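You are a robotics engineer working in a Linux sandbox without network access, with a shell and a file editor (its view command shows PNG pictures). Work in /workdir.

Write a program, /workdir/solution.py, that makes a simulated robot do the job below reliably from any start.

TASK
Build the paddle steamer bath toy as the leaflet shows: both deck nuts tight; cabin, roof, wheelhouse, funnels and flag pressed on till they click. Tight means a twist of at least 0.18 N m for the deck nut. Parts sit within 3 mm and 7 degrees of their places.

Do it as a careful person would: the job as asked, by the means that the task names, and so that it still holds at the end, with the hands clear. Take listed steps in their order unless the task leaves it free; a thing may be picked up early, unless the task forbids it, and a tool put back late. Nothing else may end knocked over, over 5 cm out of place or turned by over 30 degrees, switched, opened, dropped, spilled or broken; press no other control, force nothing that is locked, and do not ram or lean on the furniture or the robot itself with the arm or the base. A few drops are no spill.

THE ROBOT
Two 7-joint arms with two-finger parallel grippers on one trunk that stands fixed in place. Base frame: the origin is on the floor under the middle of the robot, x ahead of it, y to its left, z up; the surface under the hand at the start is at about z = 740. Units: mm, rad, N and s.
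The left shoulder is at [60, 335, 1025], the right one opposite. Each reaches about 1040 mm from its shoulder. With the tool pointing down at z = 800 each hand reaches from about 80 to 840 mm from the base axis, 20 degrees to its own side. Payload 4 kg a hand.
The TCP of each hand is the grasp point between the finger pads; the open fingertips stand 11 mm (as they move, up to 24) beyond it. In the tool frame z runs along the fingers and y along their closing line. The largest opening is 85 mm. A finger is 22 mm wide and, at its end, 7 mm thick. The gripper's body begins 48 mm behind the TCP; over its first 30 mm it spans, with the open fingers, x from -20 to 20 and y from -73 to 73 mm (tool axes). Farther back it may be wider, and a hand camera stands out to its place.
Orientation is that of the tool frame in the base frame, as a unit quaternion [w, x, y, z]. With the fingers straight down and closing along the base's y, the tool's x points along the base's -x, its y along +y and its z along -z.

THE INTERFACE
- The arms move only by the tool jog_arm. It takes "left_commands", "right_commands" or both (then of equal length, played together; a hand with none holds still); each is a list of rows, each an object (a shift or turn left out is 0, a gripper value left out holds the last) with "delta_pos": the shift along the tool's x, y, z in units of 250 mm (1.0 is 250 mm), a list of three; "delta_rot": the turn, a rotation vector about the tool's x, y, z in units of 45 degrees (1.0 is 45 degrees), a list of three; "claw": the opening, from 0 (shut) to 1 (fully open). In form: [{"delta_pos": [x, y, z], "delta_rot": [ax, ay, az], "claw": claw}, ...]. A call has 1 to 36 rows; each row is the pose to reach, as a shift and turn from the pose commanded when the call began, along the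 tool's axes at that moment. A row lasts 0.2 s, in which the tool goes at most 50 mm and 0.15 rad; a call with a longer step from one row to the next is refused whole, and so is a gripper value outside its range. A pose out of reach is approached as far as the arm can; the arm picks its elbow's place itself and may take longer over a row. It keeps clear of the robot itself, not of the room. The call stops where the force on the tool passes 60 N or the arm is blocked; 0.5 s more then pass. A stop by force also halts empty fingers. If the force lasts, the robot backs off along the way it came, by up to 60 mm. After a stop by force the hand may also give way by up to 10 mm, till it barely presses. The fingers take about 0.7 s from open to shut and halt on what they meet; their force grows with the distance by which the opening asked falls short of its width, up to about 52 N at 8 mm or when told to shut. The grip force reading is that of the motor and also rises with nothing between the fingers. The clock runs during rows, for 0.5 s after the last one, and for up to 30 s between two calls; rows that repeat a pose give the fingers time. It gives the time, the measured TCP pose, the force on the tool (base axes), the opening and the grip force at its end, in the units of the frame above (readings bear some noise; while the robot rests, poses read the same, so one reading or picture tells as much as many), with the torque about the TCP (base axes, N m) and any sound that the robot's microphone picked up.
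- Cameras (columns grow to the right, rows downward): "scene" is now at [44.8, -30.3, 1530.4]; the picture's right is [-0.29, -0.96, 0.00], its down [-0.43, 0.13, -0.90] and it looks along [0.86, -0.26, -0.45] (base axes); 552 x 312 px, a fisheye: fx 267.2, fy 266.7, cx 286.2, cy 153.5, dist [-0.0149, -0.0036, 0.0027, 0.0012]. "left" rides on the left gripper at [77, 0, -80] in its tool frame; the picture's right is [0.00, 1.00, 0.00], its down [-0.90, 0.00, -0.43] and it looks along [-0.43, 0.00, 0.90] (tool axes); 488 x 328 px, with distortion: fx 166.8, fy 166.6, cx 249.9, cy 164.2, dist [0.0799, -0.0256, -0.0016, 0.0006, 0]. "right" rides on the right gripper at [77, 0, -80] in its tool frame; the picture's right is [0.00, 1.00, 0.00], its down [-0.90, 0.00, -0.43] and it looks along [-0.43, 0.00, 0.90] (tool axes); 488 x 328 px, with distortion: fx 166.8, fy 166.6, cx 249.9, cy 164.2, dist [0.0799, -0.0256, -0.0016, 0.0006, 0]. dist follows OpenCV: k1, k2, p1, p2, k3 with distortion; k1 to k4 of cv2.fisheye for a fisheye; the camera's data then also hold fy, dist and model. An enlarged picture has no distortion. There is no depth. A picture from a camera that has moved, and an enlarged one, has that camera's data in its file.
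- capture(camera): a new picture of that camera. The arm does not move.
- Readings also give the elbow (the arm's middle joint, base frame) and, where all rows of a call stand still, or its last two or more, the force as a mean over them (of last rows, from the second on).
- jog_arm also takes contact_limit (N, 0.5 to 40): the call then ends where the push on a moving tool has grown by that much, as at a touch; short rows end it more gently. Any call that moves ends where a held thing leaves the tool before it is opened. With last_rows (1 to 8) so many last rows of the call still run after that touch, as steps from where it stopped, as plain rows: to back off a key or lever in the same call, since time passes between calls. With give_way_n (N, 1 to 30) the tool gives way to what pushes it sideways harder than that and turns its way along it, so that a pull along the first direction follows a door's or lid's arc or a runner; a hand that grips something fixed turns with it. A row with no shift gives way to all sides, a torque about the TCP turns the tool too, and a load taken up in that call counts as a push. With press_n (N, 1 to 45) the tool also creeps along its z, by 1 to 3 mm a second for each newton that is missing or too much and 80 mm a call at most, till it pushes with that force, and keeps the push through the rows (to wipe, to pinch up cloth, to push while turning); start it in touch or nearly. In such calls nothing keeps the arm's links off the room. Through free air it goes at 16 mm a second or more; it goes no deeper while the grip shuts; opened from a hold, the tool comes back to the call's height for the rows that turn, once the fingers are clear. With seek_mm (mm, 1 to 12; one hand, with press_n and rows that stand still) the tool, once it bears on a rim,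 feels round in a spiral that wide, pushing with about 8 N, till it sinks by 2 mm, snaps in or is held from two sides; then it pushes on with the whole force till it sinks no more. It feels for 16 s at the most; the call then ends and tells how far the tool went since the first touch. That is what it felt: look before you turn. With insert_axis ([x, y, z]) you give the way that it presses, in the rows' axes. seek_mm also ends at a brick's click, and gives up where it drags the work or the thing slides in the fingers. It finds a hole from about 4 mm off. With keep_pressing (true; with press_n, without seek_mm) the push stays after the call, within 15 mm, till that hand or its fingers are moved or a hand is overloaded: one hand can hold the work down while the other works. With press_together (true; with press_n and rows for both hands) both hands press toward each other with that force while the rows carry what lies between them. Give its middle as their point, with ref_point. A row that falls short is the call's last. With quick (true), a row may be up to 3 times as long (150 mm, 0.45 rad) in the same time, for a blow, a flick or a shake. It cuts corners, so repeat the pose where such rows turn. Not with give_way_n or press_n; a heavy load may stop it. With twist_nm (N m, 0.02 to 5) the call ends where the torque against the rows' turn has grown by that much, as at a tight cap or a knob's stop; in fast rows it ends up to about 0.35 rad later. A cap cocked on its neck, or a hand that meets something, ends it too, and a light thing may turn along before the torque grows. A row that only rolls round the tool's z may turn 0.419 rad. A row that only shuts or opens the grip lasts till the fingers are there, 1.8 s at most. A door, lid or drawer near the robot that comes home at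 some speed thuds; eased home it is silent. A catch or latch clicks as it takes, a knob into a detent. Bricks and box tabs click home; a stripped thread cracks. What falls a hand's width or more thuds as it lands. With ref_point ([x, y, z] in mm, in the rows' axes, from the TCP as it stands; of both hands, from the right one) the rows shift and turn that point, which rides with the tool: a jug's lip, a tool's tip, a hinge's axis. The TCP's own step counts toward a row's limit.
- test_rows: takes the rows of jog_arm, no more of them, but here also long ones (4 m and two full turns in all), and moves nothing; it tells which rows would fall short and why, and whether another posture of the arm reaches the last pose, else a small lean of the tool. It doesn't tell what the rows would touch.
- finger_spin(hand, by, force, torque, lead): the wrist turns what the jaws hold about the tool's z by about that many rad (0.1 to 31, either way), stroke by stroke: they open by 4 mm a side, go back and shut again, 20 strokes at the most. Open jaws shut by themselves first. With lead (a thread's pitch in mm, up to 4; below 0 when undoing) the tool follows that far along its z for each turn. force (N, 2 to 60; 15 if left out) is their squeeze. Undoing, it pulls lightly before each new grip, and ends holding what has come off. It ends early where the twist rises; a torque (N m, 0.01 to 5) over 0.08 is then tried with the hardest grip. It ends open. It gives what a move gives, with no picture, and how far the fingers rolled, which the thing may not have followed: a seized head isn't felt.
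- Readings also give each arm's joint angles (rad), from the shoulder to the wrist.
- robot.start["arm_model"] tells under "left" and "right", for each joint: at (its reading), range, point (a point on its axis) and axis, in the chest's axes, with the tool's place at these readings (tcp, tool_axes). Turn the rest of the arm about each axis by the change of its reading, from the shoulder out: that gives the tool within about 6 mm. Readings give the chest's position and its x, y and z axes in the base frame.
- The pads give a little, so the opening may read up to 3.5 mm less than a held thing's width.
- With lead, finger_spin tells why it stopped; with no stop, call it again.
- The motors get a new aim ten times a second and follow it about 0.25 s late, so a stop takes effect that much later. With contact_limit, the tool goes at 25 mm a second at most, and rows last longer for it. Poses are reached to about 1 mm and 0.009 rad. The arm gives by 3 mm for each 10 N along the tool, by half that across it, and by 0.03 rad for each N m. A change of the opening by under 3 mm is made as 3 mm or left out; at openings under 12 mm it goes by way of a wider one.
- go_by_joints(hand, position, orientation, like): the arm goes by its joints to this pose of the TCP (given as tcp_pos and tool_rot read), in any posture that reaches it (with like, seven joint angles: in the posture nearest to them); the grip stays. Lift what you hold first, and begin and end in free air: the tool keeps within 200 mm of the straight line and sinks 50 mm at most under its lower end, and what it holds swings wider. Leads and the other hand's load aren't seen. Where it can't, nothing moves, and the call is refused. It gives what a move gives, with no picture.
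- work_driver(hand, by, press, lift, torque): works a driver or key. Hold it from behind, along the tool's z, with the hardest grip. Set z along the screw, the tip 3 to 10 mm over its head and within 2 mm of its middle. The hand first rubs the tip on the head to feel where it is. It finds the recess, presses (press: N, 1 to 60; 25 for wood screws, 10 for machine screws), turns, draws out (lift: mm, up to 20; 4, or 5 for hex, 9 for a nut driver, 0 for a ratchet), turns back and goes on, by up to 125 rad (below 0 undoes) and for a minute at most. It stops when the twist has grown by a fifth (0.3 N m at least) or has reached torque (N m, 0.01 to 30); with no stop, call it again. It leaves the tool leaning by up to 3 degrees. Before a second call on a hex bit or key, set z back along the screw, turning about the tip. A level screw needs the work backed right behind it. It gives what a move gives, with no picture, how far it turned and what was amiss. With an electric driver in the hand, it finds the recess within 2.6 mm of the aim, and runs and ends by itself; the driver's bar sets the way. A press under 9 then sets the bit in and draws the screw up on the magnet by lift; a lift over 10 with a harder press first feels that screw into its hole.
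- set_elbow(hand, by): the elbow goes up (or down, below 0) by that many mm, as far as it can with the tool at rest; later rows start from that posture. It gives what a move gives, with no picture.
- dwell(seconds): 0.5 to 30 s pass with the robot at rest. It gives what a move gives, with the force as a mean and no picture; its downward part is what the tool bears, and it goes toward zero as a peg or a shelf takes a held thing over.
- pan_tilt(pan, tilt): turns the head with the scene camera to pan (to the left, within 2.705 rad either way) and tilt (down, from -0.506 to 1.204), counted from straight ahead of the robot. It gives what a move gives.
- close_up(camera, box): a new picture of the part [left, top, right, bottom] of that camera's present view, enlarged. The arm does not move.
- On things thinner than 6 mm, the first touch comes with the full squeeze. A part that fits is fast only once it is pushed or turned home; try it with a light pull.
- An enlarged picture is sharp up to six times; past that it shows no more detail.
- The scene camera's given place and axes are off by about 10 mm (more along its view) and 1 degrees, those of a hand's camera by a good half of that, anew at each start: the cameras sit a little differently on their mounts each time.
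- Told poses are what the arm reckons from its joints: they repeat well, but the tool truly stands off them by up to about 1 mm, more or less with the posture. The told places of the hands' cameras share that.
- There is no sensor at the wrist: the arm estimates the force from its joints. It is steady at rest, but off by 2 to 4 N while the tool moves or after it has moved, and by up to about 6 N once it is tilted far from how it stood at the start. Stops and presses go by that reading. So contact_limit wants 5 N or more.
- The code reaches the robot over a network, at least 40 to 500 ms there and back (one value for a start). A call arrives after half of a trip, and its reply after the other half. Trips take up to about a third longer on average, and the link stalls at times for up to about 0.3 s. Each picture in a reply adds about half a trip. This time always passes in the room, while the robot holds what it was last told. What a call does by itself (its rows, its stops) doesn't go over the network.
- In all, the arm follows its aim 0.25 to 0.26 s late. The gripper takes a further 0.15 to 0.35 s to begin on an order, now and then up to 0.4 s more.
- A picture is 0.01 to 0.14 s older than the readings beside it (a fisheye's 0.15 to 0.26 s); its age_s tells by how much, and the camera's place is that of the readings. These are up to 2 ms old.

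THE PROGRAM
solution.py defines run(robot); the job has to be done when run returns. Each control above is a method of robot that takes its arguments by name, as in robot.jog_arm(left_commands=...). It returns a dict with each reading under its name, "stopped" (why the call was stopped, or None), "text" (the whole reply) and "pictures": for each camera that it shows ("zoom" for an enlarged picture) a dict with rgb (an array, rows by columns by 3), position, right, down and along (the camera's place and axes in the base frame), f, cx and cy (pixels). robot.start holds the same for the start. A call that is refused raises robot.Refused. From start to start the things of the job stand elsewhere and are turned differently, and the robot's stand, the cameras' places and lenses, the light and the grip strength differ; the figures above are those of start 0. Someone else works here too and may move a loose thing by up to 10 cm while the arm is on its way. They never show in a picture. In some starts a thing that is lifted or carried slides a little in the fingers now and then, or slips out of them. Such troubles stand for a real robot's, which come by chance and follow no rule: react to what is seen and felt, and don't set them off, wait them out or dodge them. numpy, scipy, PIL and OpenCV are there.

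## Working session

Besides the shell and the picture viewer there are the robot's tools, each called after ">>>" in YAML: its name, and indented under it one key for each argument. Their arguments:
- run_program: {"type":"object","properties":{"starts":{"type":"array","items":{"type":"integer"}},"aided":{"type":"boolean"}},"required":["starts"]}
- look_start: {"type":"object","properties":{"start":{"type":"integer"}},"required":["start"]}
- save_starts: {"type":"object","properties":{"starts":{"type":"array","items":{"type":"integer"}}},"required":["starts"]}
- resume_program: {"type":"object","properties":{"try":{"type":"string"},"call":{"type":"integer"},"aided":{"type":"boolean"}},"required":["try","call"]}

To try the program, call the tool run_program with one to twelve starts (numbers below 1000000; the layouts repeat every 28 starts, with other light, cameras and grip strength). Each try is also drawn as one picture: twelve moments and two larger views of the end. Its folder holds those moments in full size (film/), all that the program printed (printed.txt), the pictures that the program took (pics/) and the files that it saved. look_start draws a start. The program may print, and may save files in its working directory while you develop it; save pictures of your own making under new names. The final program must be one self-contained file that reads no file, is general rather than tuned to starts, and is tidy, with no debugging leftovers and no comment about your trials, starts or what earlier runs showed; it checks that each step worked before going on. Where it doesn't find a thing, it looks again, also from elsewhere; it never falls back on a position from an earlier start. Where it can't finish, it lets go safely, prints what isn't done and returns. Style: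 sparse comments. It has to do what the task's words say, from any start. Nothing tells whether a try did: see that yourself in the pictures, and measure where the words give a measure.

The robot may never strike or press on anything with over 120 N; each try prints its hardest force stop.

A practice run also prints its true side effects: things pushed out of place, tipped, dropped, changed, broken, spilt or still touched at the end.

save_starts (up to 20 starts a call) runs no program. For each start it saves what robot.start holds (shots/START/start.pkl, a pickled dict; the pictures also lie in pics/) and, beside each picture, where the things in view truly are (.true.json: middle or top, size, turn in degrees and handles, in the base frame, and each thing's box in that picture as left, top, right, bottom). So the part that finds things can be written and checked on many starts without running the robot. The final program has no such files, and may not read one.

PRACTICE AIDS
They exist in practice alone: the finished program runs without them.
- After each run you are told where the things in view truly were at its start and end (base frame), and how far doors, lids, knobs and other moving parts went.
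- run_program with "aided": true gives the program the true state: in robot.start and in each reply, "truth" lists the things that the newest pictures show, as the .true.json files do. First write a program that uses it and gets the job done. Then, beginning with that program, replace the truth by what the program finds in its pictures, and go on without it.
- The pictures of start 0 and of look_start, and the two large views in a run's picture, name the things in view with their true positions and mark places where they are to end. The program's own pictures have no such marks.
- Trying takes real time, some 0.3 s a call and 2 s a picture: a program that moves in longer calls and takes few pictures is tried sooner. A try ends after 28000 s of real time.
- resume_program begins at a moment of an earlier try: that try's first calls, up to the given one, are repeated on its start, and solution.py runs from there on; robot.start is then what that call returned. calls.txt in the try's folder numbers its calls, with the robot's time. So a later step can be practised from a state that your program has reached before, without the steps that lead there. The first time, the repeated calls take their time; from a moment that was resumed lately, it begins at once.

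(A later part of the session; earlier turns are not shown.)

```bash
cd /workdir && cat src/f_work.py
```

```text
# ---------------------------------------------------------------- looking and carrying

FAINT_FIT, FAIR_FIT, SURE_FIT = 0.2, 0.4, 0.55
TABLE_TINT = (0.995, 1.045, 0.96)
TRIES = 8


def fit_held(kind, pose, view, origin):
    """Fits a part in the fingers. It may have slid the way gravity pulls now, or pulled at the lift."""
    def attempt(axes, slide, slack):
        # A round socket may have rolled between the pads.
        roll = 8 * np.abs(pose[:3, 2] @ axes[:3, :3]) * (kind in (FLAG, RUDDER))
        fit = Fit(kind.model, shift(*-slide * axes[:3, 2]) @ pose, [view], slack + np.r_[0, 0, 0, roll], 3,
                  pivot=np.c_[axes[:, :3], view.tool @ [0, 0, 15, 1]])
        drift = apply(fit.pose - pose, kind.model.centre) @ axes[:3, :3]
        return fit.score - 0.1 * (1 + norm(drift[:2]) if slide else norm(drift)), fit

    attempts = [attempt(view.tool, 0, (1, 1, 0.5, 0.3, 0.5, 0.3) if origin.grasp.final else (2, 2, 2, 4, 2, 4))]
    attempts += [attempt(axes, slide, (0.3, 0.3, 4, 0.3, 0.3, 0.3)) for axes in (np.eye(4), pose @ inv(origin.target)) for slide in (-3, 4, 8)]
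    return max(attempts, key=lambda pair: pair[0])[1]


def fit_fallen(bench, part, views, region):
    """The best fit to several views for a part at any height, lying flat or leaning, or None."""
    kind, others = part.kind, bench.things(part)
    pieces = bench.things(part, bench.boat) + [(built.model, bench.boat.pose @ place) for built, place in bench.built]
    fits = []
    for view, floor in itertools.product(views, bench.top + np.arange(2, 100, 11)):
        lookalikes = [(model, pose) for model, pose in pieces
                      if model.solids[0][0] == kind.paint and apply(pose, model.corners)[:, 2].max() > floor + 3]
        found = search(view, kind, region, lambda _: floor, lookalikes)
        if found:
            fits.append(Fit(kind.model, found.pose, views, (10, 10, 10, 15, 15, 15), 8, others))
    nudges = [turn(degrees) for turn in (rx, ry, rz) for degrees in (15, -15)]
    fits = [fit.improved(nudges) for fit in sorted(fits, key=lambda fit: fit.merit)[-5:]]
    fits = [fit for fit in fits if all(model.clearance(pose, apply(fit.pose, kind.model.cloud), 0) > -9 for model, pose in others)]
    return max(fits, key=lambda fit: fit.merit, default=None)


class Worker:
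    def __init__(self, robot):
        self.link = Link(robot)
        self.arms = left, right = Arm(self.link, "left"), Arm(self.link, "right")
        left.other, right.other = right, left
        self.head = Camera(self.link, "scene")
        self.glances = itertools.cycle([(0.0, 0.83), (0.1, 0.8), (-0.1, 0.86)])
        self.bench = Bench()

    def get_ready(self):
        """Calibrates the three cameras on the hull and finds everything on the table."""
        bench = self.bench = Bench()
        pan, tilt = next(self.glances)
        self.link("pan_tilt", pan=pan, tilt=tilt)
        for arm in self.arms:
            arm.swing_to(arm.parking)
        picture = self.panorama()
        self.head.balance(self.head.view(picture), grid(range(540, 860, 10), range(-560, 561, 10), [bench.top]), TABLE_TINT)
        if not self.spot(self.head.view(picture), bench.leaflet, FAINT_FIT):
            raise Setback("the leaflet is not in sight")
        if not self.spot(self.head.view(picture), bench.boat, FAINT_FIT):
            raise Setback("the hull is not in sight")
        seen = bench.boat.pose
        for arm in self.arms[::-1]:
            self.calibrate(arm)
        picture = self.panorama()
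        self.calibrate_head(self.head.view(picture), seen)
        self.find_table(self.head.view(picture))
        self.take_stock(self.head.view(picture))
        self.find([part for part in bench.loose if part.pose is None])

    def panorama(self):
        for arm in self.arms:
            self.park(arm)
        lens = self.head.lens
        return stitch([self.head.picture(np.array([lens["cx"] + aside, lens["cy"]]), np.array([60, 60])) for aside in (0, -108, 108)], 1150)

    @staticmethod
    def vantage(arm, point, spin=0):
        facing = shift(*point) @ rz(heading(point - arm.shoulder))
        return arm.within_reach(facing @ shift(-95 + abs(spin) / 2, 0, 130) @ ry(-18) @ rz(spin * arm.side) @ rx(180))

    def calibrate(self, arm):
        """Finds how the hand's camera sits on its mount by viewing the hull from three sides."""
        bench, boat = self.bench, self.bench.boat
        sights = []
        for spin in (80, 0, -80):
            self.travel(arm, self.vantage(arm, boat.centre, spin))
            if not sights:
                table = grid(boat.centre[0] + np.arange(-150, 150, 8), boat.centre[1] + np.arange(-150, 150, 8), [bench.top])
                arm.camera.balance(arm.look(table), table[HULL.model.distance(apply(inv(boat.pose), table)) > 50], TABLE_TINT)
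            view = arm.look(boat.corners, 20 if sights else 45)
            if not self.spot(view, boat, FAINT_FIT, boat.centre, 150):
                raise Setback("the hull is not where it was")
            ray = unit(boat.centre - view.pose[:3, 3])
            fit = max((Fit(HULL.model, shift(*depth * ray) @ pose, [view], (10, 10, 25, 2, 2, 2), 14, pivot=view.pose)
                       for pose in (boat.pose, HULL.settled(boat.pose, bench.top)) for depth in (0, -14, 14)), key=lambda f: f.score)
            sights.append((view.told, inv(view.pose) @ fit.pose))
        corners = box(-140, 140, -45, 45, 0, 60)

        def misfit(v):
            hull = apply(shift(*v[6:9]) @ rz(v[9]), corners)
            errors = [apply(told @ twist(v) @ seen, corners) - hull for told, seen in sights]
            return np.r_[np.ravel(errors) / 2, v[:6] / [8, 8, 15, 0.02, 0.02, 0.02], v[8] - bench.top]

        v = least_squares(misfit, np.r_[np.zeros(6), boat.pose[:3, 3], heading(boat.pose[:3, 0])], x_scale="jac").x
        note("mount", arm.name, twist(v), shift(*v[6:9]) @ rz(v[9]), "rms", 2 * np.std(misfit(v)[:-7]), arm.camera.gains)  # DEV
        if np.std(misfit(v)[:-7]) > 0.6:
            raise Setback("the views of the hull don't agree")
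        arm.camera.mount, boat.pose = twist(v), shift(*v[6:9]) @ rz(v[9])

    def calibrate_head(self, view, seen):
        """Corrects the head's camera so that it sees the hull where the hands do."""
        bench, boat = self.bench, self.bench.boat
        fit = search(view, HULL, bench.area, lambda _: bench.top, bench.things(boat), [seen])
        if not fit or not alike(fit.pose, seen, 6, 2):
            raise Setback("the hull has moved")
        turn = np.cross(*unit(view.local(np.array([boat.centre, apply(seen, HULL.model.centre)]))))
        guess = view.pose @ twist(np.r_[0, 0, 0, turn]) @ inv(view.pose) @ boat.pose
        fit = Fit(HULL.model, guess, [view], (10, 10, 25, 1, 1, 1.5), 10, pivot=view.pose)
        self.head.mount = inv(view.told) @ boat.pose @ inv(fit.pose) @ view.pose
        note("head", self.head.mount, self.head.gains, fit.score)  # DEV

    def find_table(self, view):
        """Finds the wooden edging at the front and the sides."""
        bench = self.bench
        for side, across, along in ((0, range(620, 420, -2), range(-400, 401, 40)),
                                    (2, range(-400, -780, -2), range(540, 1200, 20)), (3, range(400, 780, 2), range(540, 1200, 20))):
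            strip = grid(across, along, [bench.top])[:, [1, 0, 2] if side else [0, 1, 2]]
            colours = sample(view.rgb, view.project(strip).reshape(len(across), -1, 2))
            wood = np.median(colours @ [1, -1, 0] / (colours.max(2) + 20), 1) > 0.06
            if wood.any():
                bench.area[side] = across[np.argmax(wood)]

    def take_stock(self, view):
        bench = self.bench
        for part in [bench.leaflet, *bench.trays]:
            self.spot(view, part, FAINT_FIT)
        for part in bench.loose:
            if part.kind is MAST and bench.trays[0].pose is not None:
                part.pose = bench.trays[0].pose @ shift(*MAST_HOLDER, TRAY_FLOOR)
            if not self.spot(view, part, SURE_FIT):
                part.pose = None

    def spot(self, view, part, least, place=None, radius=None):
        """Looks for a part in a view, all over the table or within radius of a place."""
        bench = self.bench
        region = square(place, radius) if radius else bench.area
        fit = search(view, part.kind, region, bench.floor if part in bench.loose else lambda _: bench.top, bench.things(part),
                     [] if part.pose is None else [part.pose])
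        note("spot", part.kind.name, *([fit.score, fit.share, fit.pose] if fit else []))  # DEV
        if not fit or fit.score * ramp(fit.share, 0, 0.5) < least:
            return False
        if part is bench.boat and part.pose is not None:
            bench.move_boat(fit.pose)
        part.pose = fit.pose if part.pose is None else part.kind.nearest(fit.pose, part.pose)
        return True

    def search_around(self, arm, part, place, radius):
        """An enlarged view of the part if it lies within radius of the place. Otherwise it counts as lost."""
        if self.spot(arm.look(place[None], radius + part.kind.model.radius), part, FAIR_FIT, place, radius):
            view = arm.look(part.corners, 30)
            if self.spot(view, part, FAIR_FIT, part.centre, 30):
                return view
        part.pose = None
        return None

    def search_on_top(self, part, place, radius):
        """Looks from two sides for a part that may have fallen onto something."""
        arm, place = self.nearest_arm(place), np.r_[place[:2], self.bench.top + 45]
        views = []
        for spin in (50, -50):
            self.travel(arm, self.clear_above(arm, self.vantage(arm, place, spin)))
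            views.append(arm.look(place[None], radius + part.kind.model.radius))
        fit = fit_fallen(self.bench, part, views, square(place, radius))
        _fallen(self.bench, part, views, square(place, radius), fit)  # DEV
        if fit and fit.merit > FAIR_FIT:
            part.pose = fit.pose

    def nearest_arm(self, place):
        return min(self.arms, key=lambda arm: norm(place - arm.shoulder))

    def find(self, parts):
        """Looks for lost parts with the hands' cameras: where they fell, where the head's suggests, and all over the table."""
        bench = self.bench
        for part in parts:
            for place, radius in ((part.lost_at, 70), (bench.boat.centre, 150)):
                if part.pose is None and part.lost_at is not None:
                    self.search_on_top(part, place, radius)
        parts = [part for part in parts if part.pose is None]
        if not parts:
            return
        view = self.head.view(self.panorama())
        fits = [(part, search(view, part.kind, bench.area, bench.floor, bench.things(part))) for part in parts]
        stations = [([part], apply(fit.pose, part.kind.model.centre), 50) for part, fit in fits if fit]
        stations += [(parts, np.array([bench.area[0] + x, bench.area[2:].mean() + y, bench.top + 20]), 150)
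                     for y in (-440, -220, 0, 220, 440) for x in (110, 340)]
        for wanted, place, radius in stations:
            arm = self.nearest_arm(place)
            for part in wanted:
                if part.pose is None:
                    self.travel(arm, self.clear_above(arm, self.vantage(arm, place)))
                    self.search_around(arm, part, place, radius)

    def inspect(self, arm, part):
        """Measures a part and what lies around it from close by."""
        bench = self.bench
        view = arm.look(part.corners, 45)
        for other in [*bench.trays, *bench.loose]:
            if other is not part and other.pose is not None and view.shows(apply(other.pose, other.kind.model.points)).mean() > 0.08:
                fit = Fit(other.kind.model, other.pose, [view], (3, 3, 0.3, 0.1, 0.1, 2), 5, bench.things(other))
                if fit.score > 0.5 and (fit.share > 0.4 or other in bench.trays):
                    other.pose = fit.pose
        if not self.spot(view, part, FAIR_FIT, part.centre, 40):
            view = self.search_around(arm, part, part.centre, 130)
            if not view:
                raise Setback(f"the {part.kind.name} is not where it was")
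        self.refine(part, [view])
        return view

    def refine(self, part, views):
        """Fits a part both as lying flat and as leaning on something, and keeps what fits clearly better."""
        model, others = part.kind.model, self.bench.things(part)
        flat = Fit(model, part.kind.settled(part.pose, self.bench.floor(part.centre)), views, (4, 4, 0.8, 0.2, 0.2, 5), 3, others)
        leaning = Fit(model, part.pose, views, (4, 4, 2, 8, 8, 5), 3, others)
        part.pose = (leaning if leaning.merit > flat.merit + 0.1 else flat).pose
        note("refine", part.kind.name, flat.score, flat.pose, leaning.score, leaning.pose)  # DEV

    def sight_boat(self, arm):
        bench, boat = self.bench, self.bench.boat
        if arm.part:
            arm.part.pose = arm.tool @ arm.hold
        for least in (SURE_FIT, 0.33):
            view = arm.look(boat.corners)
            fit = Fit(boat.kind.model, boat.kind.settled(boat.pose, bench.top), [view], (4, 4, 0.5, 0.2, 0.2, 2), 5, bench.things(boat))
            fit = fit.improved([shift(*offset) for offset in ring(7, 0, sides=6)] + [rz(4), rz(-4)], 0.6)
            note("sight", fit.score, fit.share, fit.change, fit.pose)  # DEV
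            if fit.score > least:
                bench.move_boat(fit.pose)
                return view
            self.spot(arm.look(boat.corners, 110), boat, FAINT_FIT, boat.centre, 140)
        raise Setback("the boat is not where it was")

    def in_the_clear(self, arm, tools):
        cloud = self.bench.cloud(arm.part)
        cloud = cloud[cloud[:, 2] > self.bench.top + 28]
        if arm.part:
            bodies = [(arm.shape, np.eye(4)), (arm.part.kind.model, arm.hold)]
        else:
            bodies = [(gripper(opening), np.eye(4)) for opening in (WIDE_OPEN, 40, 10)]
        return all(apply(tool @ at, model.corners)[:, 2].min() > self.bench.top + 45 and model.clearance(tool @ at, cloud, 15) >= 15
                   for tool in tools for model, at in bodies)

    def clear_above(self, arm, tool):
        tools = (arm.within_reach(shift(z=z) @ tool) for z in range(0, 200, 20))
        return next((tool for tool in tools if self.in_the_clear(arm, [tool])), arm.drawn_back(tool))

    def route(self, arm, goal):
        """Stops that lead over everything on the table."""
        for height in min(arm.tool[2, 3], goal[2, 3]) + np.arange(0, 260, 20):
            stops = [arm.within_reach(shift(z=max(0, height - end[2, 3])) @ end) for end in (arm.tool, goal)]
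            if self.in_the_clear(arm, arm.path(*stops, pace=25)):
                break
        return [*stops, goal]

    def widest(self, tool, opening):
        """How far the fingers are free to open there, from that opening on."""
        cloud = self.bench.cloud()
        for wider in range(10, WIDE_OPEN + 1, 15):
            if wider > opening and gripper(wider).clearance(tool, cloud, 10) < 10:
                break
            opening = max(opening, wider)
        return opening

    def travel(self, arm, goal, least_opening=0):
        if goal is not arm.parking and not arm.other.steadying:
            self.park(arm.other)
        opening = arm.opening if arm.part else self.widest(goal, least_opening)
        if alike(goal, arm.tool, 15, 12) and opening > arm.opening - 3:
            return arm.glide(goal)
        stops = self.route(arm, goal)
        if not arm.can_follow(arm.path(arm.tool, *stops)):
            arm.glide(*self.route(arm, arm.drawn_back(arm.tool)))
            arm.swing_to(arm.drawn_back(goal))
            stops = self.route(arm, goal)
        if abs(opening - arm.opening) > 3 and not arm.part:
            arm.glide(*stops[:-1])
            arm.grip(opening)
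            stops = [goal]
        arm.glide(*stops, pace=22 if arm.part else 45)
        if not alike(goal, arm.tool, 8, 4):
            arm.glide(goal)
        if not alike(goal, arm.tool, 8, 4):
            raise Setback(f"the {arm.name} arm fell short")

    def park(self, arm):
        if not alike(arm.tool, arm.parking, 30, 30):
            self.travel(arm, arm.parking)

    def close_in(self, part, plan, measure):
        """Brings the fingers to a part, measuring and planning afresh until the plan holds."""
        view = goal = move = planned_for = None
        for looks in range(8):
            last = move
            if looks < 2 or not alike(part.pose, planned_for, 1.5, 4):
                move, planned_for = plan(), part.pose
            if not move:
                raise Setback(f"there is no clear way to the {part.kind.name}")
            if view and (move.cost > last.cost + 1 or not alike(part.pose @ move.grasp.tool, goal, np.inf, 30)):
                part.failed_grasps.append(goal)
            arm, goal = move.arm, part.pose @ move.grasp.tool
            note("plan", part.kind.name, arm.name, move.final, move.cost, move.grasp.width, move.opening, move.release, arm._chart(goal), arm._chart(move.target @ move.grasp.tool))  # DEV
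            if view and alike(shift(z=HOVER) @ goal, arm.tool, 15, 12):
                break
            part.failed_grasps.append(goal)
            self.travel(arm, shift(z=HOVER) @ goal, move.opening)
            part.failed_grasps.pop()
            view = measure(arm)
        else:
            raise Setback(f"no plan for the {part.kind.name} holds")
        arm.grip(move.opening if move.grasp.width else 0)
        arm.glide(arm.tool @ inv(view.tool) @ shift(z=35) @ goal)
        on_floor = apply(goal, gripper(move.grasp.width).corners)[:, 2].min() < self.bench.floor(part.centre) + 2.8
        if arm.feel([0, 0, -35 - 5 * on_floor], 7) < 31.5:
            part.failed_grasps.append(goal)
            raise Setback(f"the fingers met something above the {part.kind.name}")
        return move, view

    def take(self, part, move, tool):
        arm = move.arm
        arm.grip(0)
        note("off", inv(tool) @ part.pose @ move.grasp.tool)  # DEV
        if abs(arm.opening - move.grasp.width) > 4 or arm.opening < 2:
            part.failed_grasps.append(tool)
            raise Setback(f"the fingers missed the {part.kind.name}")
        slip = untwist(inv(tool) @ part.pose @ move.grasp.tool)
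        arm.part, arm.hold = part, twist(slip * [1, 0, 1, 0, 1, 0]) @ inv(move.grasp.tool)
        arm.way_back = move._replace(target=part.pose, release=move.opening)

    def pick(self, part, choose):
        """Lifts a part off the table with the move that choose gets from a planner."""
        if part.pose is None:
            self.find([part])
        if part.pose is None:
            raise Setback(f"the {part.kind.name} is nowhere to be seen")
        measure = self.sight_boat if part is self.bench.boat else lambda arm: self.inspect(arm, part)
        move, view = self.close_in(part, lambda: choose(Planner(self.bench, self.arms, part)), measure)
        close = move.arm.look(part.corners)
        self.refine(part, [view, close])
        self.take(part, move, close.tool)
        move.arm.rise(HOVER)
        return move

    def weigh_up(self, arm, below=0):
        """Measures how the part sits in the fingers. The view also shows that many mm below it."""
        part = arm.part
        if arm.opening < 2:
            raise Setback(f"the {part.kind.name} has slipped out")
        part.pose = arm.tool @ arm.hold
        view = arm.look(np.vstack([part.corners, part.corners - [0, 0, below]]))
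        fit = fit_held(part.kind, view.tool @ arm.hold, view, arm.way_back)
        _keep(fit)  # DEV
        note("hold", fit.score, fit.share, inv(view.tool @ shift(z=15)) @ fit.pose @ inv(arm.hold) @ shift(z=15))  # DEV
        arm.hold, part.pose = inv(view.tool) @ fit.pose, fit.pose
        return view

    def let_go(self, arm, opening):
        arm.ease_off()
        if arm.part:
            arm.part.pose = arm.tool @ arm.hold
        arm.grip(opening)
        arm.part, arm.hold, arm.steadying = None, None, False
        arm.rise(HOVER)
        arm.grip(self.widest(arm.tool, opening))

    def put_down(self, move):
        arm = move.arm
        self.travel(arm, shift(z=HOVER) @ move.target @ move.grasp.tool)
        self.weigh_up(arm)
        arm.glide(shift(z=25) @ move.target @ inv(arm.hold), pace=20)
        if arm.feel([0, 0, -28], 6) < 18:
            arm.press(10, seek_mm=3)
        self.let_go(arm, move.release)

    def recover(self):
        """Frees both hands. A part in the air goes back to where it was taken."""
        for arm in sorted(self.arms, key=lambda a: a.steadying):
            part = arm.part
            if part and part.seat is None and arm.grip(0) > 2:
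                part.failed_grasps.append(arm.way_back.target @ arm.way_back.grasp.tool)
                self.put_down(arm.way_back)
            elif part is self.bench.boat:
                arm.part, part.pose = None, HULL.settled(arm.tool @ arm.hold, self.bench.top)
            elif part and part.seat is None:
                arm.part, part.pose = None, arm.tool @ arm.hold
                part.lose()
            if arm.opening < WIDE_OPEN - 3 or arm.read("wrist_force")[2] > 7:
                self.let_go(arm, min(arm.opening + 6, WIDE_OPEN))

    def persist(self, action):
        for tries_left in range(TRIES)[::-1]:
            try:
                self.recover()
                return action()
            except Setback as setback:
                if not tries_left:
                    raise
                print(f"Trying again: {setback}")
```

```bash
cd /workdir && cat src/g_build.py
```

```text
# ---------------------------------------------------------------- building

NUT_TWIST, NUT_PITCH = 0.27, 1.25
CATCHES = sum(step.fastening == "click" for step in STEPS)


class Builder(Worker):
    def berth_hull(self):
        """Moves the hull to where both arms can work on it, clearing that place first."""
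        bench = self.bench
        berths = bench.berths(*self.arms)
        for part in bench.in_the_way(berths[0][0]):
            move = self.pick(part, lambda planner: planner.off(berths[0][0]))
            self.put_down(move)
            self.inspect(move.arm, part)
        berths = [berth for berth in berths if not bench.in_the_way(berth[0])]
        move = self.pick(bench.boat, lambda planner: planner.towards(berths))
        self.put_down(move)
        self.sight_boat(move.arm)
        if not alike(bench.boat.pose, move.target, 10, 5):
            raise Setback("the hull is off its berth")
        bench.berth = bench.boat.pose

    def slide_back(self):
        """Slides the boat back to its berth without lifting it."""
        bench, boat = self.bench, self.bench.boat
        move, _ = self.close_in(boat, lambda: Planner(bench, self.arms, boat, 45).straight_to(bench.berth), self.sight_boat)
        arm = move.arm
        if abs(arm.grip(0) - move.grasp.width) < 4:
            goal = bench.berth @ inv(boat.pose) @ arm.tool
            arm.jog(arm.path(arm.tool, shift(z=(arm.tool - goal)[2, 3]) @ goal, pace=8))
            bench.move_boat(bench.berth)
        self.let_go(arm, move.release)
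        self.sight_boat(arm)

    def find_seat(self, arm, part, step, view):
        """Measures the boat, then the part that takes the new one, and returns the new one's place."""
        bench = self.bench
        boat = apply(bench.boat.pose, bench.boat.kind.model.points)
        views = [view, arm.look(boat[norm((boat - (bench.boat.pose @ step.place)[:3, 3])[:, :2], axis=1) < 75])]
        fit = Fit(bench.boat.kind.model, bench.boat.pose, views, (0.5, 0.5, 0.15, 0.05, 0.05, 0.2), 2, bench.things(bench.boat))
        note("boat", fit.score, fit.share, fit.change)  # DEV
        bench.move_boat(fit.pose)
        others = bench.things(bench.boat) + [(kind.model, fit.pose @ place) for kind, place in bench.built if kind is not step.host]
        host = fit.pose @ bench.place_of(step.host)
        tilt, reach = (1.5, 3) if step.host is MAST else (0.05, 1.5)
        fit = Fit(step.host.model, host, views, (0.3, 0.3, 0.1, tilt, tilt, 0.3), reach, others, host)
        note("host", fit.score, fit.share, fit.change)  # DEV
        return part.kind.matched(fit.pose @ inv(bench.place_of(step.host)) @ step.place, part.pose)

    def line_up(self, arm, step, aim):
        """Brings the held part just over its place, aim mm aside. Returns the place and the height above it."""
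        part = arm.part
        for enough in (0.28, 0.28, 0.28, 0.35, 0.45, 0.6, 0.9, 1.5):
            seat = self.find_seat(arm, part, step, self.weigh_up(arm, 12))
            askew = heading((inv(seat) @ part.pose)[:3, 0])
            goal = shift(*aim[:2], step.entry + 3) @ seat @ rz(askew if step.askew and abs(askew) > 7 else 0)
            error = apply(goal, part.kind.model.corners) - part.corners
            miss = norm(error[:, :2], axis=1).mean()
            note("error", error.mean(0), miss)  # DEV
            if miss < enough and abs(error[:, 2].mean()) < 2:
                return seat, step.entry + 3 - error[:, 2].mean()
            tool = goal @ inv(part.pose) @ arm.tool
            if not alike(tool, arm.tool, 200, 25):
                break
            arm.glide(shift(z=max(12, arm.tool[2, 3] - tool[2, 3])) @ tool, tool, pace=8)
        raise Setback(f"the {part.kind.name} doesn't line up")

    def insert(self, move, step):
        """Lowers the held part into its place, feeling for it if it lands on an edge, and lets go."""
        arm, part = move.arm, move.arm.part
        spare = step.entry - 3 if step.fastening == "screw" else min(0.6 * step.entry, 5)
        for aim in [np.zeros(3), *ring(0.8, 0, sides=3)]:
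            seat, height = self.line_up(arm, step, aim)
            bottom = arm.tool[2, 3] - height + (8 if move.target[2, 3] > seat[2, 3] + 4 else 0)
            self.link.clicked = False
            arm.feel([0, 0, bottom - 2 - arm.tool[2, 3]], 8)
            note("LEFT", step.kind.name, arm.tool[2, 3] - bottom)  # DEV
            if arm.tool[2, 3] > bottom + spare:
                arm.feel([0, 0, bottom - 8 - arm.tool[2, 3]], 12)
            if arm.tool[2, 3] > bottom + spare:
                arm.look(part.corners, 15)  # DEV
                arm.press(12, seek_mm=5 if aim.any() else 3)
                note("SOUGHT", step.kind.name, arm.tool[2, 3] - bottom)  # DEV
            if arm.tool[2, 3] < bottom + spare:
                if step.fastening == "click" and lean(arm.tool) > 145 and alike(arm.tool @ arm.hold, seat, 15, 3.5):
                    arm.press(20)
                    note("PRESSED", step.kind.name, arm.tool[2, 3] - bottom)  # DEV
                part.seat, part.fast = seat, step.fastening == "click" and self.link.clicked
                return self.let_go(arm, move.release)
            arm.rise(step.entry)
            self.sight_boat(arm)
        raise Setback(f"the {part.kind.name} doesn't go in")

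    def bring(self, part, step):
        bench = self.bench
        seat = bench.boat.pose @ step.place
        targets = [(seat, 0)] + [(seat @ askew, 2 + turn_between(askew, np.eye(4)) / 180) for askew in step.askew]
        for _ in range(4):
            move = self.pick(part, lambda planner: planner.towards(targets))
            if move.final:
                break
            self.put_down(move)
            self.inspect(move.arm, part)
        else:
            raise Setback(f"no grasp brings the {part.kind.name} to its place")
        arm = move.arm
        # From straight above, the deck would hide the hull.
        aside = shift(*bench.boat.pose[:3, :2] @ [-90, -105] * (part.kind is DECK))
        self.travel(arm, aside @ shift(z=min(step.entry + 30, 58)) @ move.target @ inv(arm.hold))
        self.sight_boat(arm)
        arm.glide(shift(*(bench.boat.pose @ step.place - aside @ seat)[:2, 3]) @ arm.tool, pace=20)
        self.insert(move, step)
        return arm

    def gauge(self, arm, part, step):
        """Measures a part that sits on the boat, and its place."""
        self.sight_boat(arm)
        view = arm.look(part.corners, 15)
        part.seat = self.find_seat(arm, part, step, view)
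        guess = shift(*(part.seat - part.pose)[:2, 3]) @ part.pose
        fit = Fit(part.kind.model, guess, [view], (0.5, 0.5, 3, 1, 1, 8), 4, self.bench.things(part), shift(*guess[:3, 3]))
        fit = fit.improved([shift(z=z) for z in (-8, -4, 4)] + [rz(a) for a in (-30, -15, 15, 30) if step.askew], 0.7)
        note("RESULT", step.kind.name, fit.score, fit.share, inv(part.seat) @ part.kind.matched(fit.pose, part.seat))  # DEV
        if fit.score < 0.25 and not part.fast:
            part.lose()
            raise Setback(f"the {part.kind.name} is not on the boat")
        part.pose = part.kind.matched(fit.pose, part.seat)
        return view

    def right(self, part, step):
        """Takes a part on the boat from above, and turns and lowers it into its place."""
        def plan():
            askew = heading((inv(part.pose) @ part.seat)[:3, 0])
            part_way = [(part.pose @ rz(askew / n), 3 * n) for n in (2, 3) if step.askew and abs(askew) > 30]
            return Planner(self.bench, self.arms, part, 45).best(part.pose, [(part.seat, 0), *part_way])

        move, view = self.close_in(part, plan, lambda arm: self.gauge(arm, part, step))
        arm, height = move.arm, (part.pose - part.seat)[2, 3]
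        self.take(part, move, arm.look(part.corners).tool)
        if not step.askew or height > step.entry - 2:
            part.seat = None
            arm.rise(step.entry + 10)
            self.insert(move, step)
            return arm
        pivot = part.pose[:3, 3]
        turn = arm.spin_to(about(pivot, rz(heading(move.target[:3, 0]) - heading(part.pose[:3, 0]))) @ arm.tool)
        self.link.clicked = False
        arm.jog([about(pivot, rz(a)) @ arm.tool for a in np.r_[np.linspace(0, turn, 3 + int(abs(turn) / 5)), turn]])
        arm.feel([0, 0, -height - 3], 8)
        part.fast |= self.link.clicked
        self.let_go(arm, move.release)
        return arm

    def touch(self, arms, point, keep_off=()):
        """Sets the shut fingertips of one of the arms on a point, given in the boat's frame."""
        bench, spot = self.bench, Part(SPOT)

        def plan():
            spot.pose = shift(*apply(bench.boat.pose, point)) @ shift(z=8)
            return Planner(bench, arms, spot, keep_off=keep_off).straight_to(spot.pose)

        arm = self.close_in(spot, plan, self.sight_boat)[0].arm
        arm.feel([0, 0, -14], 6)
        return arm

    def press_on(self, kind, place):
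        """Presses ever harder on top of a part, placed in the boat's frame, until there is a click."""
        self.link.clicked = False
        arm = self.touch(self.arms, apply(place, [0, 0, kind.model.corners[:, 2].max()]))
        for force in (20, 32, 45):
            if not self.link.clicked:
                arm.press(force)
        if not self.link.clicked:
            arm.deepen(9)
        self.let_go(arm, 0)
        return arm

    def press_home(self, part, step):
        arm = self.press_on(step.kind, inv(self.bench.boat.pose) @ part.pose)
        part.fast = self.link.clicked
        return arm

    def screw_down(self, part, step):
        """One hand holds the far end of the boat down while the other turns the nut."""
        bench = self.bench
        far_end = [MAST_X, 0, 62] if step.place[0, 3] > 0 else [STUDS[1], 0, 62]
        helper = self.arms[0 if apply(bench.boat.pose, far_end)[1] > part.centre[1] else 1]
        sweep = lathe([(radius, z) for radius in (60, 100, 140) for z in range(80, 400, 15)]) + part.centre
        self.touch([helper], far_end, [sweep]).press(15, keep_pressing=True)
        helper.steadying, arm = True, helper.other
        self.close_in(part, lambda: Planner(bench, [arm], part, 4).straight_to(part.pose), lambda _: self.centre_nut(arm, part, step))
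        lowest = (arm.tool + part.seat - part.pose)[2, 3] + 4
        for _ in range(24):
            # Opened wider or held lower, the fingers would sweep against the mast's socket.
            arm.jog([shift(z=max(0, lowest - arm.tool[2, 3])) @ arm.tool] * 4, 34)
            arm.wind_back()
            reply = self.link("finger_spin", hand=arm.name, by=3, force=20, torque=NUT_TWIST, lead=NUT_PITCH)
            if "stopped" in reply["text"]:
                break
        part.fast = "rose to the torque" in reply["text"]
        if part.fast:
            part.pose = part.seat
        self.let_go(arm, arm.opening)
        self.let_go(helper, 0)
        return arm

    def centre_nut(self, arm, part, step):
        view = self.gauge(arm, part, step)
        part.pose = shift(*part.seat[:2, 3], part.pose[2, 3])
        return view

    def next_action(self, part, step, leeway):
        """What the part still needs, if anything."""
        if part.seat is None:
            return self.bring
        offset = inv(part.seat) @ part.pose
        aligned = abs(heading(offset[:3, 0])) < 3 + leeway
        straight = aligned and norm(offset[:2, 3]) < 2 + leeway and lean(offset) < 5.5 + leeway
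        if step.fastening == "click" and part.fast:
            return self.right if step.askew and not aligned else None
        if offset[2, 3] < 2 + leeway and (part.fast if step.fastening else straight):
            return None
        if offset[2, 3] > step.entry - 1 or not step.fastening or step.askew and not aligned:
            return self.right
        return self.screw_down if step.fastening == "screw" else self.press_home

    def install(self, step):
        part = min((p for p in self.bench.loose if p.kind is step.kind), key=lambda p: (p.seat is None, p.pose is None))
        for leeway in np.linspace(0, 2.4, 7):
            if not alike(self.bench.boat.pose, self.bench.berth, 18, 8):
                self.slide_back()
            action = self.next_action(part, step, leeway)
            if not action:
                return self.bench.attach(part, step.place)
            note("ACTION", action.__name__, part.kind.name, self.link.state["time"])  # DEV
            self.gauge(action(part, step), part, step)
        raise Setback(f"the {part.kind.name} doesn't settle in its place")

    def check_catches(self):
        """Presses the top parts once more if a catch was heard to let go."""
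        for kind, place in self.bench.built:
            if self.link.catches < CATCHES and kind in (WHEELHOUSE, FUNNEL, FLAG):
                self.press_on(kind, place)
        if self.link.catches < CATCHES:
            raise Setback("a catch has let go")

    def stand_back(self):
        for arm in sorted(self.arms, key=lambda a: -a.tool[2, 3]):
            self.park(arm)


def run(robot):
    builder = Builder(robot)
    jobs = [("setting up", builder.get_ready), ("hull", builder.berth_hull)]
    jobs += [(step.kind.name, functools.partial(builder.install, step)) for step in STEPS]
    jobs += [("last check of the catches", builder.check_catches)]
    jobs = resumed(builder, jobs)  # DEV
    try:
        while jobs:
            checkpoint(builder, len(jobs))  # DEV
            builder.persist(jobs[0][1])
            jobs.pop(0)
        print("The steamer is built.")
    except Setback as setback:
        print(f"Stopped: {setback}. Not done: {', '.join(name for name, _ in jobs)}.")
    try:
        builder.persist(builder.stand_back)
    except Setback as setback:
        print(f"The hands are not clear: {setback}.")
```

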